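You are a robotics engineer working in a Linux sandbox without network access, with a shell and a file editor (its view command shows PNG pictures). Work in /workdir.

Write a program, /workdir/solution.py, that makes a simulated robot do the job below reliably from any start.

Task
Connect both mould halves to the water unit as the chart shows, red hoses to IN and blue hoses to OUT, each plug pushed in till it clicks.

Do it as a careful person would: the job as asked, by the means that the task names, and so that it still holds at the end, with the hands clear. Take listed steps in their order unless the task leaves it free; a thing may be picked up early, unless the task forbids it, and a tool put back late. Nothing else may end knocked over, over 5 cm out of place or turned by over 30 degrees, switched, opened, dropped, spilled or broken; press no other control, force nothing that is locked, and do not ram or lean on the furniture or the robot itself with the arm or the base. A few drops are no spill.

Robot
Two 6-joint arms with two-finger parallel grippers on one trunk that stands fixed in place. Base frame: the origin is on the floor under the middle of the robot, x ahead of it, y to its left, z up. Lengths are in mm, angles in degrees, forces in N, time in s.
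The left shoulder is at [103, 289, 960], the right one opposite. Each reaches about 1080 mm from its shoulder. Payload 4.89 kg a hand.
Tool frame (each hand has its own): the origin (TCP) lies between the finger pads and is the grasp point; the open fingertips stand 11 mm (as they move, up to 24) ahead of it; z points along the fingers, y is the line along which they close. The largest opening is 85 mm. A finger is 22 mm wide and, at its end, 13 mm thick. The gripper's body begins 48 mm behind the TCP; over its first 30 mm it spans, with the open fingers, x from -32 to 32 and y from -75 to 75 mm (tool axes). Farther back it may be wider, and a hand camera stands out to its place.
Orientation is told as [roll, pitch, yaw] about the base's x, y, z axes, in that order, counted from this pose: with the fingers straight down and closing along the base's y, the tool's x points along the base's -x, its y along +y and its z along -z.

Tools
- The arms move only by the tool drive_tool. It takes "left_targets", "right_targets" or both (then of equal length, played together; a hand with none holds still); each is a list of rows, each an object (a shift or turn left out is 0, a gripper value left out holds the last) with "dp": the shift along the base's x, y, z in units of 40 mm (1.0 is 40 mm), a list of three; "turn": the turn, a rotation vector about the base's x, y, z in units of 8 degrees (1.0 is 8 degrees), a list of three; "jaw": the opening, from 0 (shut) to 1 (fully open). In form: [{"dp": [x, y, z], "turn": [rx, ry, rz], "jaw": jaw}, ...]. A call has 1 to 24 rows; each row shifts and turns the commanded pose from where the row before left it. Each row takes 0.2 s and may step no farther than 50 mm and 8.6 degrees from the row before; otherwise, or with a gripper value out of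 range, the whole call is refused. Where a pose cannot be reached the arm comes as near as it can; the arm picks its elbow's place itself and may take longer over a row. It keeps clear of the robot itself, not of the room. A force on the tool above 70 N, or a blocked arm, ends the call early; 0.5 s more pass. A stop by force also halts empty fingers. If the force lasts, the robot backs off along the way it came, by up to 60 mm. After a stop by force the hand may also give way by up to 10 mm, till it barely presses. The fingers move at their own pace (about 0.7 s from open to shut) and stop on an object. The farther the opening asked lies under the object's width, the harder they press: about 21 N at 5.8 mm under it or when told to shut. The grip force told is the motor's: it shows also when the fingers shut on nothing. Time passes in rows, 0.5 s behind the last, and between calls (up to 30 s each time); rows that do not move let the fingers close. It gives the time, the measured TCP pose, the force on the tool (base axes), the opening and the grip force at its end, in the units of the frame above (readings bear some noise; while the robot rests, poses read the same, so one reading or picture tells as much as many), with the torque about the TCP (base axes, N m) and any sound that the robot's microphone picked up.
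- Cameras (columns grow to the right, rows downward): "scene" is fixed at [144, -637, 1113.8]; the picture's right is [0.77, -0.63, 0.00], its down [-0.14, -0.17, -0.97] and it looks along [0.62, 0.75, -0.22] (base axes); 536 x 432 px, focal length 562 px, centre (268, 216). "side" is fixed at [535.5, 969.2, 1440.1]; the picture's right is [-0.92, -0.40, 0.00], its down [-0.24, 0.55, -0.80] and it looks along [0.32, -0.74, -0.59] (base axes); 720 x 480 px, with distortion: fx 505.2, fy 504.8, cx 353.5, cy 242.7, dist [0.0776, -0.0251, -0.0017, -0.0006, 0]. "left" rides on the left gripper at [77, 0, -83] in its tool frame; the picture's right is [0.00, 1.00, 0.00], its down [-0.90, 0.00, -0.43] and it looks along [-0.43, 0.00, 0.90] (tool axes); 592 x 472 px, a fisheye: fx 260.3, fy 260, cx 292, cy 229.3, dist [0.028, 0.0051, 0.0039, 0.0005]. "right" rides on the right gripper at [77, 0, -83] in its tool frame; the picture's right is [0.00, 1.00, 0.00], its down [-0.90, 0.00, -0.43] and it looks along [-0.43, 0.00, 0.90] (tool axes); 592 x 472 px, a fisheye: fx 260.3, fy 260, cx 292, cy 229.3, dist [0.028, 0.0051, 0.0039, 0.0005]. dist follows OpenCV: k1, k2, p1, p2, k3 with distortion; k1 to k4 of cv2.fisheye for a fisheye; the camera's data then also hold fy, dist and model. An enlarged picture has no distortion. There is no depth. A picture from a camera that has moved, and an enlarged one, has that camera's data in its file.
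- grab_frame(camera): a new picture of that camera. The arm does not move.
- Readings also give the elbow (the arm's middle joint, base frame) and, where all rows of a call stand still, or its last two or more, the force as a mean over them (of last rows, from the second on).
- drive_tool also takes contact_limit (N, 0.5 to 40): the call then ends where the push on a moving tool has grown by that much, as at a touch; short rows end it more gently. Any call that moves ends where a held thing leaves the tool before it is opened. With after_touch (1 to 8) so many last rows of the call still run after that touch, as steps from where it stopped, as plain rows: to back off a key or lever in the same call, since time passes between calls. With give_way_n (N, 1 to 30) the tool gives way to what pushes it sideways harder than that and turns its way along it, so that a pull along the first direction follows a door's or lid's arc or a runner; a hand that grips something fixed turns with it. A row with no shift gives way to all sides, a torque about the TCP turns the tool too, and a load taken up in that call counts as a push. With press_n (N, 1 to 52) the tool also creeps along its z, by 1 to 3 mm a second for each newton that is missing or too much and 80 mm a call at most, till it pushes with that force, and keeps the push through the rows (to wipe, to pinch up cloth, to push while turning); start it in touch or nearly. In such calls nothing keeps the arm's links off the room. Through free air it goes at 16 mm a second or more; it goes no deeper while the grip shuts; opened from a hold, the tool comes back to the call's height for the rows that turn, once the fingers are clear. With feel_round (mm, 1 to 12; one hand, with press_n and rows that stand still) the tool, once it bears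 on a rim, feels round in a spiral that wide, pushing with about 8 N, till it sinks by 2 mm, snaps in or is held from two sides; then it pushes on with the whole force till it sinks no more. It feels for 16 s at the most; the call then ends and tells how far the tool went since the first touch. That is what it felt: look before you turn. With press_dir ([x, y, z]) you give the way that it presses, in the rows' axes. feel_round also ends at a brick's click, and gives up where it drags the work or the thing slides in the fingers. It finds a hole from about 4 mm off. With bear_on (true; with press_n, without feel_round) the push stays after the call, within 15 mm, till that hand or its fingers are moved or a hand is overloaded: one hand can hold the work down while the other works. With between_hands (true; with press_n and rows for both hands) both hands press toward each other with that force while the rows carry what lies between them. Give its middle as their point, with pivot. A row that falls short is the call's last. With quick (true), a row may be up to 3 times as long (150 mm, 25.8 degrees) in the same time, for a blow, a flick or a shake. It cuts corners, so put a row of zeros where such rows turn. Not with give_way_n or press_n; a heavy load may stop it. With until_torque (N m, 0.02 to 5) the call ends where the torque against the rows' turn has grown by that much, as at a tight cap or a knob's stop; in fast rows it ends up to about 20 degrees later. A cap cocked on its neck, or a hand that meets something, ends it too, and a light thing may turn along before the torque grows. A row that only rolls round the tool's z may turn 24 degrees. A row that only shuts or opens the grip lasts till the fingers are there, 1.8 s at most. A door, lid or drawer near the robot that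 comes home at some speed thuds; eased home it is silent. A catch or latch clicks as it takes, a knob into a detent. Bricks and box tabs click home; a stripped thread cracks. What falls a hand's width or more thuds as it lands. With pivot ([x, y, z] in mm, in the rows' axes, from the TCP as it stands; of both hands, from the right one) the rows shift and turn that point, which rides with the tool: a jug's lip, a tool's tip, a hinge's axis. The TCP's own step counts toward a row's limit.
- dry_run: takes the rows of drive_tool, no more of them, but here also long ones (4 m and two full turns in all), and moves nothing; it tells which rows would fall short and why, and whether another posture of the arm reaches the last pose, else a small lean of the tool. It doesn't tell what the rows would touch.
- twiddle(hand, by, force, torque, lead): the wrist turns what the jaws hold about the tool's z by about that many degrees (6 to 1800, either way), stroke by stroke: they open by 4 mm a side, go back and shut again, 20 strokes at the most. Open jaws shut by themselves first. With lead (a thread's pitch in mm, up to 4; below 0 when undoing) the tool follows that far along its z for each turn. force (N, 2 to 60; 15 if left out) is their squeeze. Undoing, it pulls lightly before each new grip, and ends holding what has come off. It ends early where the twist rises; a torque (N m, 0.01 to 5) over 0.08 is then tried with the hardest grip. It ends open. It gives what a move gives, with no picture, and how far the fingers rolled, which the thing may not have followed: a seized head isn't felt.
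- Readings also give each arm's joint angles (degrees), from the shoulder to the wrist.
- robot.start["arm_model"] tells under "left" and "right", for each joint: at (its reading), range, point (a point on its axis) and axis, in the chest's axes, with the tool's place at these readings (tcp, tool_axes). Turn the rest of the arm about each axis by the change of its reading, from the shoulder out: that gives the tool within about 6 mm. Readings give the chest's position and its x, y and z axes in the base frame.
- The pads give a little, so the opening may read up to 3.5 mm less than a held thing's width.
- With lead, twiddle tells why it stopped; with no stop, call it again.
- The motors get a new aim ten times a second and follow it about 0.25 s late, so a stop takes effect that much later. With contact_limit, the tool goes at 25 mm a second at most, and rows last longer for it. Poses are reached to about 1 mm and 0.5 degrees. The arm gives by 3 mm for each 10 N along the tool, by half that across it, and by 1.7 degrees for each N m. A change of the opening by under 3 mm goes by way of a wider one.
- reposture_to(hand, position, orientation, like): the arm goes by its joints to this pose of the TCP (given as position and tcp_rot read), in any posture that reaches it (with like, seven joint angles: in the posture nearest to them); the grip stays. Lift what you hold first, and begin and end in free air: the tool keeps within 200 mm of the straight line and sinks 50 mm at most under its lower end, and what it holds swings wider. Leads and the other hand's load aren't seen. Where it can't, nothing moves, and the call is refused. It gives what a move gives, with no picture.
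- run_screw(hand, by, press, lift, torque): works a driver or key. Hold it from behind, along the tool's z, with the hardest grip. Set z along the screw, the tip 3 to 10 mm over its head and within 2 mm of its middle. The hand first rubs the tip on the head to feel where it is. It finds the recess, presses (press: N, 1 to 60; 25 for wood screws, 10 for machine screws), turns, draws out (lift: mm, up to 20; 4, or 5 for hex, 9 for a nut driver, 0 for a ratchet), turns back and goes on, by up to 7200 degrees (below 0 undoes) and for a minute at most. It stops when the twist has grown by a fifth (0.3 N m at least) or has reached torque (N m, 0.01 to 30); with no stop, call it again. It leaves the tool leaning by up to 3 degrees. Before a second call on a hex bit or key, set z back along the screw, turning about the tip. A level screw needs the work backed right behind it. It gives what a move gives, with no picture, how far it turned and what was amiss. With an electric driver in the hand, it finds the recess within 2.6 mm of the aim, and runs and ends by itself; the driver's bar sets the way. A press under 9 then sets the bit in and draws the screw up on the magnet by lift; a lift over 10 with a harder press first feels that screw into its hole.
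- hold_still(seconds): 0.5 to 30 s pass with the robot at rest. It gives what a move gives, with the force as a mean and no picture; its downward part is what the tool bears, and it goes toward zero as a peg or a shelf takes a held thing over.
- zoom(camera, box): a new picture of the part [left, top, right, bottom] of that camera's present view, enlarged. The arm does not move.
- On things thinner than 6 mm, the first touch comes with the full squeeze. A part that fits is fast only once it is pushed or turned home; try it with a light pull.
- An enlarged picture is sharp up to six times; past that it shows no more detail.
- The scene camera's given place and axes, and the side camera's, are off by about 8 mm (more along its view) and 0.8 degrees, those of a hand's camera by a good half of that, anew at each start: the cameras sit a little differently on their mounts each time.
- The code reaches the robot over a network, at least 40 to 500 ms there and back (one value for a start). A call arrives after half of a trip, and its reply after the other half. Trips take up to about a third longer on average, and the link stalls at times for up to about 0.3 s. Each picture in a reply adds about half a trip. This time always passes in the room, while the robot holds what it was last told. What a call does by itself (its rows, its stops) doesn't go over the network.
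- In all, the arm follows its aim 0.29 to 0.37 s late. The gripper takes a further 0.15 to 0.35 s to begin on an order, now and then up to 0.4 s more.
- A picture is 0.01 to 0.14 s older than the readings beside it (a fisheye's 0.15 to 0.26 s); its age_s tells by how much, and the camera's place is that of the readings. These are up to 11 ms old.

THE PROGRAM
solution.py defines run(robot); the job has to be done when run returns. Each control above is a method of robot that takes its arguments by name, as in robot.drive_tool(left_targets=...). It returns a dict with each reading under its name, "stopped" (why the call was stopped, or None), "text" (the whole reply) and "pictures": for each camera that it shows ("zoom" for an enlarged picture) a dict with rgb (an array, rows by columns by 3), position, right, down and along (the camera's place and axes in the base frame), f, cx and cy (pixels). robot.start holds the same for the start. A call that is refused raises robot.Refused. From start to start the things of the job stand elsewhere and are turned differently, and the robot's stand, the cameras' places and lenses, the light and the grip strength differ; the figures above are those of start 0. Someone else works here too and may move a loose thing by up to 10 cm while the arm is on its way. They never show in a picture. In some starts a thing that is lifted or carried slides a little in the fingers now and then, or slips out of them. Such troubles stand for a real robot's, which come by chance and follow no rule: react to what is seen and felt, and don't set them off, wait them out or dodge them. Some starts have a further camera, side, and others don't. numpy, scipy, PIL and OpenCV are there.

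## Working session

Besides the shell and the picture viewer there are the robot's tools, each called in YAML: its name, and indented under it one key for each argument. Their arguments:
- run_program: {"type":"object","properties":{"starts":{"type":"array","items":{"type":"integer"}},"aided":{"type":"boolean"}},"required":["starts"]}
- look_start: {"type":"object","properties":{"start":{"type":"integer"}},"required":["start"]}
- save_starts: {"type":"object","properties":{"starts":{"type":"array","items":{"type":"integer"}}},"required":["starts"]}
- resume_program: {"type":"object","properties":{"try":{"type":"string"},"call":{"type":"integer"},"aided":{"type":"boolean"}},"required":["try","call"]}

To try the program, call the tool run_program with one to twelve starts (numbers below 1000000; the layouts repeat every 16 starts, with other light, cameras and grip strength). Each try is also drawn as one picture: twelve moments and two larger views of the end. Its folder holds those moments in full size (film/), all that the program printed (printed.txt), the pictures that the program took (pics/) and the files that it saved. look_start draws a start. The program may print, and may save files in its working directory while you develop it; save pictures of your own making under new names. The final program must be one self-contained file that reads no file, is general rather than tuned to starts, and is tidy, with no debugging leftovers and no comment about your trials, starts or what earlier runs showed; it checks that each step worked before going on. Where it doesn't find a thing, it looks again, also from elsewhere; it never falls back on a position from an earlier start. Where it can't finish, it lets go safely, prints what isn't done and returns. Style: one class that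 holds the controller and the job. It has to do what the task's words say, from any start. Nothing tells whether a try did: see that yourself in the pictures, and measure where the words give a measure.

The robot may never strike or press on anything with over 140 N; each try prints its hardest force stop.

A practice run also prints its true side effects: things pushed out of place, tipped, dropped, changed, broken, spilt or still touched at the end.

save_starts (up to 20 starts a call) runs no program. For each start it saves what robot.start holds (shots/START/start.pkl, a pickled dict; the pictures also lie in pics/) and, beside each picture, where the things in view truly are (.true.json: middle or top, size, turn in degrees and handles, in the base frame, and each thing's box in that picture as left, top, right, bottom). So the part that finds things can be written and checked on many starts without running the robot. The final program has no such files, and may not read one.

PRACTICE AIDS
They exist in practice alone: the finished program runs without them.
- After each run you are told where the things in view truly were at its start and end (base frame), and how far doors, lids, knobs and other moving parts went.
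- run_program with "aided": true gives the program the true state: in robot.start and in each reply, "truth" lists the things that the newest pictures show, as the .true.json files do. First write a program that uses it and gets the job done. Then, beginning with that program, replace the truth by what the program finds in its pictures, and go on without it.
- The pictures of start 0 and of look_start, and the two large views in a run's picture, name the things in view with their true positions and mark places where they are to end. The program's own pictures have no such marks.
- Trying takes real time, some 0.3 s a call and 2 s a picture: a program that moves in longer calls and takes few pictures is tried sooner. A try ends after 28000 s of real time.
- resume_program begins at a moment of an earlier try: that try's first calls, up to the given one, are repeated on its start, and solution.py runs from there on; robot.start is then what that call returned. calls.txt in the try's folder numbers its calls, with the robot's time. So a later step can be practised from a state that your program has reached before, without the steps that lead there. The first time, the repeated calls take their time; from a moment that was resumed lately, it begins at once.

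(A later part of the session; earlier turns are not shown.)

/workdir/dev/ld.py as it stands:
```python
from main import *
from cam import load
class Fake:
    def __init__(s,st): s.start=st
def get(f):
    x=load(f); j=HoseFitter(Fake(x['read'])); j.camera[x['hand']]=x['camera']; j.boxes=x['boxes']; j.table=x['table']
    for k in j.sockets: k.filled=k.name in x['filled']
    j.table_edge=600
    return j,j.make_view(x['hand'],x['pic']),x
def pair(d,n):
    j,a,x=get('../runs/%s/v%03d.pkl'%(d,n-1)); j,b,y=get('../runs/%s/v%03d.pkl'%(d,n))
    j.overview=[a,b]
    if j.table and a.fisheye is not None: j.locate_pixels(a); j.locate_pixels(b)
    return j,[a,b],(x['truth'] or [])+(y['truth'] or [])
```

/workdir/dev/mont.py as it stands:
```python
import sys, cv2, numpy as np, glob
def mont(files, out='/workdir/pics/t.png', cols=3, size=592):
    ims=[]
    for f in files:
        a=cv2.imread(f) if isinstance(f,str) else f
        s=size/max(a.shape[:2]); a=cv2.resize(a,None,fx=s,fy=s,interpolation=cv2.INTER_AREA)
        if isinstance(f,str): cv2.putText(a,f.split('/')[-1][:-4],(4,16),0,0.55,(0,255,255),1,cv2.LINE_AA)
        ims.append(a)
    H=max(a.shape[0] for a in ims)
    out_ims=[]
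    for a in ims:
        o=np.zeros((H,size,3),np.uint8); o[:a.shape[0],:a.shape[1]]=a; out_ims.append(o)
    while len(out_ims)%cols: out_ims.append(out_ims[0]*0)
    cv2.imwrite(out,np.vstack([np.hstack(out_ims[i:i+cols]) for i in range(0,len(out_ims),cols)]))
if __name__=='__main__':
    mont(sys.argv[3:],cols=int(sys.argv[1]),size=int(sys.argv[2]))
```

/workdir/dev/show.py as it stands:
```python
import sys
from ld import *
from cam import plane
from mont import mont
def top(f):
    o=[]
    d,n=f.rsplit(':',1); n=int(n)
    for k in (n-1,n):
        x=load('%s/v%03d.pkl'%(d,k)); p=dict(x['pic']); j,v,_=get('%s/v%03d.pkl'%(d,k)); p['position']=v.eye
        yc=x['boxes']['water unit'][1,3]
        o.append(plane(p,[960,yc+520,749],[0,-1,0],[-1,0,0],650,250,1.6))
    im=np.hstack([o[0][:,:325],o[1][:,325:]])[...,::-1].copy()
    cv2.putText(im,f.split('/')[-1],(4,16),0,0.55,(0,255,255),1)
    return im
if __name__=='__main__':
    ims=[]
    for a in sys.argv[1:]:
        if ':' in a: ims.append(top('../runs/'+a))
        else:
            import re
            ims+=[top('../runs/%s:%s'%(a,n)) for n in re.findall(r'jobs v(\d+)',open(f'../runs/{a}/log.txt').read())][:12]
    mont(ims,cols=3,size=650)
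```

```bash
cd /workdir/runs; for s in 48 49 63; do echo == $s; grep -E "survey|jobs|CHOSE|SHIFT|SETBACK|follow|pop|regrasp|connect" 019_start$s/log.txt | cut -c1-260; done
```

```text
== 48
   2.8 survey 4 {'mould A': [843.1, 379.5, 771.5, -2.9], 'water unit': [863.9, 139.6, 774.0, -0.5], 'mould B': [882.5, -86.5, 773.4, -2.5]} [[-0.9, -1.6, 2.1], [6.5, -0.8, -0.5]]
   6.8 jobs v006 SUPPLY A [[693, 127, -50, 100], [670, 521, 54, 100]] | SUPPLY B [[779, 105, 52, 98], [777, -287, -54, 100]] | RETURN A [[805, 194, -58, 94], [827, 532, 46, 90]] | RETURN B [[815, 91, 56, 91], [840, -248, -48, 89]]
   6.8 CHOSE left blue way C at [811.3, 85.8] yaw 47 lean [-25.0, 0.0] open 26 room 4.8 merit 15.9 True
  21.6  regrasp v007 way C at [813.4, 87.6] yaw 21 lean [-25.0, 0.0] open 34 room 30.6 merit 5.7 False
  21.6  SETBACK Setback('there is no room for the fingers')
  37.3 follow 13 {'water unit': [860.5, 138.8, 771.8, -0.4]} ........
  37.3 jobs v009 SUPPLY A [[693, 128, -48, 100], [671, 520, 56, 100]] | SUPPLY B [[781, 104, 50, 98], [779, -290, -52, 99]] | RETURN A [[805, 194, -54, 94], [826, 531, 48, 90]] | RETURN B [[818, 89, 56, 91], [842, -250, -48, 87]]
  37.3  SHIFT [-20.0, -100.0, 0.0] 20.0
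  37.3 CHOSE left blue way H at [790.1, 45.6] yaw 53 lean [0.0, 0.0] open 20 room 14.6 merit 25.3 True
  57.4  regrasp v014 way H at [787.8, 46.8] yaw 53 lean [0.0, 0.0] open 20 room 14.9 merit 25.3 True
  87.3 jobs v016 SUPPLY A [[693, 127, -48, 100], [671, 521, 54, 100]] | SUPPLY B [[782, 105, 50, 99], [779, -288, -54, 99]] | RETURN A [[806, 192, -56, 97], [827, 531, 46, 85]] | RETURN B [[789, -4, 64, 100], [872, -326, -32, 84]]
  87.3 CHOSE right blue way C at [786.0, -9.8] yaw 64 lean [-25.0, -0.0] open 28 room 34.3 merit 26.0 True
 100.8  regrasp v017 way C at [785.1, -10.6] yaw 66 lean [-25.0, 0.0] open 28 room 33.9 merit 26.0 True
 107.9  connect RETURN B
 138.3 jobs v020 SUPPLY A [[693, 128, -46, 100], [671, 522, 56, 100]] | SUPPLY B [[782, 106, 50, 99], [779, -288, -52, 99]] | RETURN A [[805, 194, -54, 98], [826, 532, 48, 92]] | OUT B [[755, -210, -54, 99]]
 138.3  SHIFT [-40.0, 0.0, 0.0] 0.0
 138.3 CHOSE right red way P at [775.2, -283.4] yaw -52 lean [-25.0, 0.0] open 28 room 64.9 merit 26.0 True
 153.2  regrasp v021 way P at [777.4, -282.5] yaw -52 lean [-25.0, -0.0] open 28 room 62.5 merit 26.0 True
 179.9 jobs v023 SUPPLY A [[699, 125, -50, 98], [671, 522, 54, 100]] | SUPPLY B [[780, 105, 50, 99], [738, -288, -58, 100]] | RETURN A [[805, 195, -56, 97], [827, 532, 46, 88]] | OUT B [[752, -209, -56, 100]]
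 179.9 CHOSE right blue way C at [748.1, -204.4] yaw -56 lean [-25.0, 0.0] open 28 room 74.3 merit 26.0 True
 193.5  regrasp v024 way C at [751.1, -203.0] yaw -55 lean [-25.0, 0.0] open 28 room 72.0 merit 26.0 True
 200.9  connect OUT B
 240.1 jobs v028 SUPPLY A [[694, 126, -52, 100], [671, 520, 56, 99]] | SUPPLY B [[781, 107, 52, 99], [738, -287, -56, 100]] | RETURN A [[806, 193, -56, 94], [826, 531, 50, 92]]
 240.1 CHOSE left blue way C at [803.0, 198.3] yaw -38 lean [-25.0, 0.0] open 33 room 9.6 merit 24.2 True
 253.0  regrasp v029 way C at [805.8, 200.3] yaw -20 lean [-25.0, 0.0] open 38 room 16.4 merit 23.2 True
 262.1  connect RETURN A
 289.2 jobs v032 SUPPLY A [[693, 128, -50, 100], [671, 521, 56, 100]] | SUPPLY B [[781, 105, 50, 99], [738, -288, -56, 100]] | OUT A [[783, 476, 40, 95]]
 289.2 CHOSE left blue way C at [778.0, 472.3] yaw 40 lean [-25.0, -0.0] open 28 room 25.8 merit 26.0 True
 302.2  regrasp v033 way C at [780.6, 472.7] yaw 42 lean [-25.0, 0.0] open 28 room 21.4 merit 26.0 True
 309.2  connect OUT A
 343.7 jobs v037 SUPPLY A [[694, 130, -48, 100], [671, 523, 56, 100]] | SUPPLY B [[780, 106, 52, 99], [738, -289, -56, 99]]
 343.7 CHOSE left red way C at [775.9, 101.1] yaw 52 lean [-25.0, 0.0] open 28 room 30.6 merit 26.0 True
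 355.3  regrasp v038 way C at [776.4, 102.6] yaw 52 lean [-25.0, 0.0] open 28 room 30.4 merit 26.0 True
 362.7  connect SUPPLY B
 395.3 jobs v042 SUPPLY A [[693, 127, -50, 100], [670, 521, 56, 100]] | IN B [[713, -206, -64, 100]]
 395.3 CHOSE right red way C at [710.0, -200.5] yaw -64 lean [-25.0, 0.0] open 28 room 105.7 merit 26.0 True
 406.2  regrasp v043 way C at [710.5, -198.6] yaw -63 lean [-25.0, 0.0] open 28 room 106.4 merit 26.0 True
 413.3  connect IN B
 445.3 jobs v046 SUPPLY A [[694, 127, -48, 100], [672, 522, 56, 100]]
 445.3 CHOSE left red way C at [690.4, 131.8] yaw -48 lean [-25.0, -0.0] open 28 room 121.2 merit 26.0 True
 455.7  regrasp v047 way C at [694.2, 132.7] yaw -49 lean [-25.0, 0.0] open 28 room 116.8 merit 26.0 True
 463.6  connect SUPPLY A
 501.5 jobs v051 IN A [[653, 479, 76, 100]]
 501.5 CHOSE left red way C at [652.0, 473.7] yaw 76 lean [-25.0, -0.0] open 28 room 123.1 merit 26.0 True
 511.6  regrasp v052 way C at [653.6, 472.7] yaw 77 lean [-25.0, -0.0] open 28 room 120.8 merit 26.0 True
 518.7  connect IN A
 552.0 jobs v055 
== 49
   2.7 survey 4 {'mould A': [829.7, 380.5, 771.9, -4.6], 'water unit': [863.9, 138.7, 772.3, 0.0], 'mould B': [884.5, -87.3, 773.7, -7.1]} [[-5.1, 1.0, 3.1], [4.1, -1.3, -0.1]]
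   7.7 jobs v006 SUPPLY A [[681, 109, -50, 100], [675, 500, 52, 99]] | SUPPLY B [[745, 49, 62, 94], [807, -338, -42, 91]] | RETURN A [[806, 208, -52, 96], [809, 546, 50, 87]] | RETURN B [[795, 123, 58, 80], [801, -218, -52, 85]]
   7.7 CHOSE left blue way C at [802.0, 212.4] yaw -17 lean [-25.0, 0.0] open 38 room 8.3 merit 21.5 True
  22.4  regrasp v007 way C at [803.9, 212.5] yaw -18 lean [-25.0, -0.0] open 38 room 5.5 merit 18.7 True
  30.6  connect RETURN A
  33.6  SETBACK Setback('the hand met something or lost the plug')
  51.6 follow 13 {} ........
  51.6 jobs v009 SUPPLY A [[681, 109, -54, 100], [676, 503, 50, 99]] | SUPPLY B [[742, 48, 62, 97], [805, -337, -42, 88]] | RETURN A [[776, 166, -48, 94], [784, 491, 40, 98]] | RETURN B [[797, 123, 58, 84], [800, -217, -50, 86]]
  51.6 CHOSE left blue way C at [794.0, 117.9] yaw 58 lean [-25.0, -0.0] open 28 room 11.2 merit 26.0 True
  68.1  regrasp v014 way C at [793.0, 115.7] yaw 53 lean [-25.0, 0.0] open 28 room 17.0 merit 26.0 True
  75.8  connect RETURN B
 107.0 jobs v017 SUPPLY A [[681, 108, -50, 100], [676, 502, 52, 99]] | SUPPLY B [[742, 48, 60, 97], [805, -339, -42, 93]] | RETURN A [[776, 166, -48, 97], [784, 490, 40, 95]] | OUT B [[773, -200, -44, 91]]
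 107.0 CHOSE right blue way C at [769.1, -196.0] yaw -44 lean [-25.0, -0.0] open 28 room 64.0 merit 26.0 True
 120.5  regrasp v018 way C at [770.0, -197.3] yaw -43 lean [-25.0, 0.0] open 28 room 63.9 merit 26.0 True
 128.0  connect OUT B
 131.4  SETBACK Setback('the hand met something or lost the plug')
 148.2 follow 24 {} .....X..
 148.2 jobs v020 SUPPLY A [[683, 106, -54, 100], [677, 500, 54, 99]] | SUPPLY B [[742, 49, 62, 98], [804, -337, -44, 92]] | RETURN A [[778, 164, -48, 96], [785, 488, 42, 99]] | OUT B [[729, -220, -68, 96]]
 148.2  SHIFT [-20.0, -20.0, 0.0] 20.0
 148.2 CHOSE right red way H at [748.4, -276.0] yaw -52 lean [0.0, 0.0] open 17 room 76.5 merit 26.0 True
 165.7  regrasp v025 way H at [747.5, -276.8] yaw -52 lean [0.0, 0.0] open 17 room 77.7 merit 26.0 True
 192.9 jobs v027 SUPPLY A [[681, 110, -54, 100], [677, 502, 52, 99]] | SUPPLY B [[732, 16, 56, 80], [806, -336, -22, 97]] | RETURN A [[777, 167, -48, 94], [784, 491, 42, 97]] | OUT B [[731, -217, -64, 91]]
 192.9 CHOSE right blue way C at [728.1, -212.0] yaw -64 lean [-25.0, 0.0] open 28 room 81.9 merit 26.0 True
 207.1  regrasp v028 way C at [726.9, -212.1] yaw -64 lean [-25.0, -0.0] open 28 room 82.7 merit 26.0 True
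 214.9  connect OUT B
 262.3 jobs v033 SUPPLY A [[681, 109, -54, 100], [676, 503, 54, 99]] | SUPPLY B [[732, 14, 56, 88], [805, -335, -24, 93]] | RETURN A [[777, 167, -48, 95], [784, 491, 40, 96]]
 262.3 CHOSE left blue way C at [773.3, 171.4] yaw -48 lean [-25.0, -0.0] open 28 room 34.0 merit 26.0 True
 275.7  regrasp v034 way C at [772.7, 171.2] yaw -48 lean [-25.0, 0.0] open 28 room 34.5 merit 26.0 True
 283.5  connect RETURN A
 314.1 jobs v037 SUPPLY A [[680, 108, -54, 100], [674, 501, 54, 99]] | SUPPLY B [[732, 12, 56, 88], [804, -336, -24, 94]] | OUT A [[758, 475, 48, 97]]
 314.1 CHOSE left blue way C at [754.1, 471.0] yaw 48 lean [-25.0, 0.0] open 28 room 28.7 merit 26.0 True
 327.2  regrasp v038 way C at [755.6, 474.7] yaw 48 lean [-25.0, 0.0] open 28 room 27.2 merit 26.0 True
 335.1  connect OUT A
 337.4  SETBACK Setback('the hand met something or lost the plug')
 356.2 follow 44 {} ..X..XX.
 356.2 jobs v040 SUPPLY A [[681, 108, -50, 100], [675, 501, 52, 100]] | SUPPLY B [[732, 13, 56, 88], [804, -335, -24, 93]] | OUT A [[758, 478, 50, 96]]
 356.2 CHOSE left blue way C at [754.5, 473.0] yaw 50 lean [-25.0, 0.0] open 28 room 26.6 merit 26.0 True
 369.6  regrasp v045 way C at [753.8, 476.5] yaw 51 lean [-25.0, 0.0] open 28 room 26.6 merit 26.0 True
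 377.2  connect OUT A
 411.8 jobs v048 SUPPLY A [[681, 110, -54, 100], [676, 501, 52, 100]] | SUPPLY B [[730, 13, 54, 88], [804, -333, -24, 93]]
 411.8  SHIFT [-40.0, -100.0, 0.0] 20.0
 411.8 CHOSE right red way H at [692.8, -41.6] yaw 58 lean [0.0, 0.0] open 17 room 121.2 merit 26.0 True
 425.3  regrasp v049 way H at [695.1, -43.1] yaw 57 lean [0.0, 0.0] open 17 room 119.2 merit 12.4 False
 425.3  SETBACK Setback('there is no room for the fingers')
 441.6 follow 55 {} .XX..XX.
 441.6 jobs v051 SUPPLY A [[680, 107, -54, 100], [675, 502, 52, 100]] | SUPPLY B [[733, 13, 54, 88], [806, -336, -24, 95]]
 441.6  SHIFT [-40.0, 0.0, 0.0] 20.0
 441.6 CHOSE right red way H at [680.5, -72.7] yaw 76 lean [0.0, 0.0] open 17 room 127.1 merit 26.0 True
 456.0  regrasp v056 way H at [679.4, -72.4] yaw 75 lean [0.0, 0.0] open 17 room 128.2 merit 26.0 True
 483.8 jobs v058 SUPPLY A [[681, 109, -52, 100], [675, 502, 54, 100]] | SUPPLY B [[654, 25, 78, 98], [806, -337, -28, 93]]
 483.8 CHOSE left red way C at [652.9, 19.0] yaw 78 lean [-25.0, -0.0] open 28 room 143.5 merit 26.0 True
 495.3  regrasp v059 way C at [652.8, 21.9] yaw 77 lean [-25.0, 0.0] open 28 room 143.7 merit 26.0 True
 502.7  connect SUPPLY B
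 538.0 jobs v062 SUPPLY A [[682, 106, -52, 100], [676, 502, 54, 100]] | IN B [[716, -205, -60, 96]]
 538.0 CHOSE right red way C at [712.9, -199.9] yaw -60 lean [-25.0, 0.0] open 28 room 102.1 merit 26.0 True
 550.1  regrasp v063 way C at [711.4, -202.2] yaw -62 lean [-25.0, -0.0] open 28 room 101.3 merit 26.0 True
 557.4  connect IN B
 589.9 jobs v066 SUPPLY A [[682, 109, -54, 100], [676, 503, 54, 99]]
 589.9 CHOSE left red way C at [678.6, 114.3] yaw -54 lean [-25.0, 0.0] open 28 room 130.1 merit 26.0 True
 600.7  regrasp v067 way C at [678.1, 113.1] yaw -51 lean [-25.0, 0.0] open 28 room 133.4 merit 26.0 True
 609.5  connect SUPPLY A
 643.2 jobs v070 IN A [[664, 480, 74, 100]]
 643.2 CHOSE left red way C at [662.2, 474.4] yaw 74 lean [-25.0, 0.0] open 28 room 102.1 merit 26.0 True
 653.9  regrasp v071 way C at [661.7, 474.9] yaw 76 lean [-25.0, 0.0] open 28 room 101.8 merit 26.0 True
 661.4  connect IN A
 693.9 jobs v074 
== 63
   2.6 survey 4 {'mould A': [833.7, 329.2, 772.9, 4.8], 'water unit': [864.1, 92.8, 770.7, 2.8], 'mould B': [864.4, -149.2, 773.5, 2.6]} [[-1.6, -2.0, -3.3], [3.7, 0.4, -6.6]]
   6.4 jobs v006 SUPPLY A [[639, -9, -62, 100], [706, 389, 46, 100]] | SUPPLY B [[711, 152, 46, 96], [668, -247, -56, 100]] | RETURN A [[804, 155, -54, 95], [817, 495, 50, 90]] | RETURN B [[811, 70, 52, 91], [810, -270, -52, 98]]
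   6.4 CHOSE left blue way C at [807.3, 65.6] yaw 43 lean [-25.0, 0.0] open 31 room 17.1 merit 25.3 True
  20.8  regrasp v007 way C at [812.5, 69.2] yaw 43 lean [-25.0, 0.0] open 26 room 11.8 merit 22.2 True
  29.7  connect RETURN B
  60.4 jobs v011 SUPPLY A [[640, -11, -64, 100], [708, 388, 44, 100]] | SUPPLY B [[713, 151, 46, 98], [669, -248, -58, 100]] | RETURN A [[806, 155, -54, 97], [818, 494, 50, 92]] | OUT B [[791, -254, -42, 98]]
  60.4 CHOSE right blue way C at [786.9, -250.4] yaw -42 lean [-25.0, 0.0] open 28 room 36.3 merit 26.0 True
  73.5  regrasp v012 way C at [787.6, -247.3] yaw -43 lean [-25.0, -0.0] open 28 room 34.4 merit 26.0 True
  80.3  connect OUT B
 113.4 jobs v015 SUPPLY A [[639, -10, -64, 100], [706, 389, 44, 100]] | SUPPLY B [[711, 153, 50, 98], [668, -247, -56, 100]] | RETURN A [[804, 156, -52, 96], [816, 494, 50, 92]]
 113.4 CHOSE left blue way C at [800.2, 160.7] yaw -25 lean [-25.0, 0.0] open 36 room 19.1 merit 23.8 True
 126.3  regrasp v016 way C at [803.9, 159.3] yaw -27 lean [-25.0, -0.0] open 36 room 13.4 merit 23.8 True
 133.8  connect RETURN A
 163.6 jobs v020 SUPPLY A [[640, -9, -60, 100], [706, 389, 46, 100]] | SUPPLY B [[712, 151, 46, 97], [668, -247, -56, 100]] | OUT A [[759, 430, 46, 100]]
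 163.6 CHOSE left blue way C at [754.8, 425.6] yaw 46 lean [-25.0, 0.0] open 28 room 28.6 merit 26.0 True
 176.4  regrasp v021 way C at [755.8, 424.9] yaw 49 lean [-25.0, 0.0] open 28 room 24.5 merit 26.0 True
 184.0  connect OUT A
 216.8 jobs v024 SUPPLY A [[639, -9, -64, 100], [706, 389, 46, 100]] | SUPPLY B [[706, 146, 46, 99], [668, -246, -56, 100]]
 216.8 CHOSE left red way C at [701.7, 141.7] yaw 46 lean [-25.0, 0.0] open 28 room 115.5 merit 26.0 True
 228.5  regrasp v025 way C at [706.5, 147.7] yaw 74 lean [-25.0, 0.0] open 36 room 86.5 merit 23.8 True
 238.5  connect SUPPLY B
 272.5 jobs v029 SUPPLY A [[722, -12, -52, 46], [708, 389, 54, 100]] | IN B [[664, -243, -72, 100]]
 272.5 CHOSE right red way C at [662.0, -237.0] yaw -72 lean [-25.0, -0.0] open 28 room 135.8 merit 26.0 True
 283.7  regrasp v030 way C at [662.6, -233.0] yaw -75 lean [-25.0, 0.0] open 28 room 133.6 merit 26.0 True
 291.1  connect IN B
 325.3 jobs v034 SUPPLY A [[727, -21, -58, 63], [707, 389, 56, 100]]
 325.3  SHIFT [-40.0, 100.0, 0.0] -20.0
 325.3 CHOSE left red way H at [696.9, 29.8] yaw -53 lean [0.0, 0.0] open 20 room 99.5 merit 25.3 True
 337.0  regrasp v035 way H at [697.8, 30.3] yaw -60 lean [0.0, 0.0] open 17 room 95.3 merit 7.4 False
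 337.0  SETBACK Setback('there is no room for the fingers')
 351.9 follow 41 {} .XX.XXXX
 351.9 jobs v037 SUPPLY A [[727, -19, -54, 63], [705, 389, 60, 100]]
 351.9  SHIFT [-40.0, 80.0, 0.0] -20.0
 351.9 CHOSE left red way H at [684.5, 47.4] yaw -66 lean [0.0, 0.0] open 17 room 105.7 merit 26.0 True
 363.9  regrasp v042 way H at [687.9, 48.9] yaw -66 lean [0.0, 0.0] open 17 room 102.3 merit 26.0 True
 392.0 jobs v044 SUPPLY A [[661, 47, -72, 95], [738, 457, 48, 100]]
 392.0 CHOSE left red way C at [659.2, 52.8] yaw -72 lean [-25.0, -0.0] open 28 room 136.0 merit 26.0 True
 402.0  regrasp v045 way C at [664.2, 58.4] yaw -73 lean [-25.0, -0.0] open 28 room 130.1 merit 26.0 True
 409.1  connect SUPPLY A
 445.3 jobs v049 IN A [[722, 433, 60, 100]]
 445.3 CHOSE left red way C at [718.6, 427.9] yaw 60 lean [-25.0, -0.0] open 28 room 50.2 merit 26.0 True
 455.3  regrasp v050 way C at [719.2, 428.8] yaw 60 lean [-25.0, 0.0] open 28 room 49.6 merit 26.0 True
 462.8  connect IN A
 499.5 jobs v055 
```

```bash
cd /workdir/dev; python3 show.py 019_start49
```

```text
(no output)
```

```bash
cd /workdir/runs; grep -B4 -A5 "hand met something" 019_start49/log.txt | cut -c1-250; for s in 48 49 50 51 52 53 55 56 58 61 62 63; do echo $s $(grep -c "enter depth" 019_start$s/log.txt) $(grep -c "heard: snap" 019_start$s/log.txt) $(grep -h heard 019_start$s/log.txt | sed 's/.*heard/heard/' | sort | uniq -c | tr '\n' ' '); done; cat 019_start49/printed.txt | tail -20; ls 019_start49 | head -20
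```

```text
  28.7    drv l 8 4 [796.4, 215.9, 765.6] [0.0, -25.1, -17.3] F [1.2, -0.7, 0.1] w 39.3 0.3 stopped in row 8 (left hand): the force on the tool changed by as much as was asked; the c
  30.6    drv l 2  [796.5, 215.0, 767.4] [0.1, -25.2, -17.3] F [0.1, -0.5, 5.4] w 17.4 40.6 
  30.6  connect RETURN A
  33.6    drv l 7 15 [796.5, 216.5, 813.9] [0.0, -25.2, -17.1] F [-0.4, -0.7, -0.8] w 0.0 32.1 stopped in row 3 (left hand): the held thing left the tool; the commanded pose is now the 
  33.6  SETBACK Setback('the hand met something or lost the plug')
  35.5    drv l 2  [796.4, 216.4, 813.6] [-0.1, -25.2, -17.3] F [0.0, 0.6, 0.3] w 28.0 0.0 
  41.1    drv l 3 10 [777.2, 223.5, 922.6] [-0.1, -25.2, -17.3] F [-0.6, 0.2, -0.3] w 28.0 0.1 
  51.6 follow 13 {} ........
  51.6 jobs v009 SUPPLY A [[681, 109, -54, 100], [676, 503, 50, 99]] | SUPPLY B [[742, 48, 62, 97], [805, -337, -42, 88]] | RETURN A [[776, 166, -48, 94], [784, 491, 40, 98]] | RETURN B [[797, 123, 58, 84], [800, -217, -50, 86]]
  51.6 CHOSE left blue way C at [794.0, 117.9] yaw 58 lean [-25.0, -0.0] open 28 room 11.2 merit 26.0 True
--
 128.0    drv r 2  [764.7, -189.8, 766.7] [0.0, -24.9, -43.0] F [-0.4, -0.4, 2.9] w 17.3 40.4 
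 128.0  connect OUT B
 128.0  roll 25
 131.4    drv r 10 15 [766.2, -187.6, 817.8] [0.4, -24.9, -42.3] F [0.1, 0.3, 0.3] w 0.0 31.7 stopped in row 3 (right hand): the held thing left the tool; the commanded pose is now the
 131.4  SETBACK Setback('the hand met something or lost the plug')
 133.1    drv r 2  [766.1, -187.8, 817.7] [0.4, -24.9, -42.3] F [0.7, 0.1, 0.1] w 27.9 0.0 
 138.5    drv r 3 10 [750.1, -174.8, 925.9] [0.4, -24.9, -42.3] F [-0.1, 0.5, -0.2] w 27.9 0.1 
 148.2 follow 24 {} .....X..
 148.2 jobs v020 SUPPLY A [[683, 106, -54, 100], [677, 500, 54, 99]] | SUPPLY B [[742, 49, 62, 98], [804, -337, -44, 92]] | RETURN A [[778, 164, -48, 96], [785, 488, 42, 99]] | OUT B [[729, -220, -68, 96]]
 148.2  SHIFT [-20.0, -20.0, 0.0] 20.0
--
 333.2    drv l 8 4 [749.7, 467.1, 765.8] [-0.2, -25.3, 48.5] F [0.1, -0.5, 0.1] w 27.7 0.1 stopped in row 8 (left hand): the force on the tool changed by as much as was asked; the c
 335.1    drv l 2  [748.1, 465.8, 767.0] [-0.2, -25.4, 48.5] F [0.1, 0.7, 1.4] w 17.2 40.4 
 335.1  connect OUT A
 337.4    drv l 11 15 [748.7, 467.0, 796.2] [-0.2, -25.3, 48.5] F [-0.1, 0.1, 0.7] w 0.0 33.2 stopped in row 2 (left hand): the held thing left the tool; the commanded pose is now the 
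 337.4  SETBACK Setback('the hand met something or lost the plug')
 339.3    drv l 2  [748.6, 466.8, 796.2] [-0.2, -25.3, 48.5] F [0.1, 0.4, 0.3] w 28.2 0.0 
 345.7    drv l 4 10 [736.9, 451.1, 926.6] [-0.2, -25.3, 48.5] F [0.6, -0.2, 0.8] w 28.2 0.1 
 356.2 follow 44 {} ..X..XX.
 356.2 jobs v040 SUPPLY A [[681, 108, -50, 100], [675, 501, 52, 100]] | SUPPLY B [[732, 13, 56, 88], [804, -335, -24, 93]] | OUT A [[758, 478, 50, 96]]
 356.2 CHOSE left blue way C at [754.5, 473.0] yaw 50 lean [-25.0, 0.0] open 28 room 26.6 merit 26.0 True
48 10 8 8 heard: snap
49 10 8 8 heard: snap
50 14 8 8 heard: snap
51 11 8 8 heard: snap
52 9 8 8 heard: snap
53 12 8 8 heard: snap
55 10 8 8 heard: snap
56 8 8 8 heard: snap
58 11 8 8 heard: snap
61 11 8 8 heard: snap
62 8 8 8 heard: snap
63 9 8 8 heard: snap
Trying again, as the hand met something or lost the plug
Trying again, as the hand met something or lost the plug
shift; Trying again, as the hand met something or lost the plug
shift; Trying again, as there is no room for the fingers
shift; All eight plugs are clicked in.
t=694 pics=74 tries=14
calls.txt
film
film.png
log.txt
pics
printed.txt
solution.py
v001.pkl
v002.pkl
v003.pkl
v004.pkl
v005.pkl
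v006.pkl
v007.pkl
v008.pkl
v009.pkl
v010.pkl
v011.pkl
v012.pkl
v013.pkl
```

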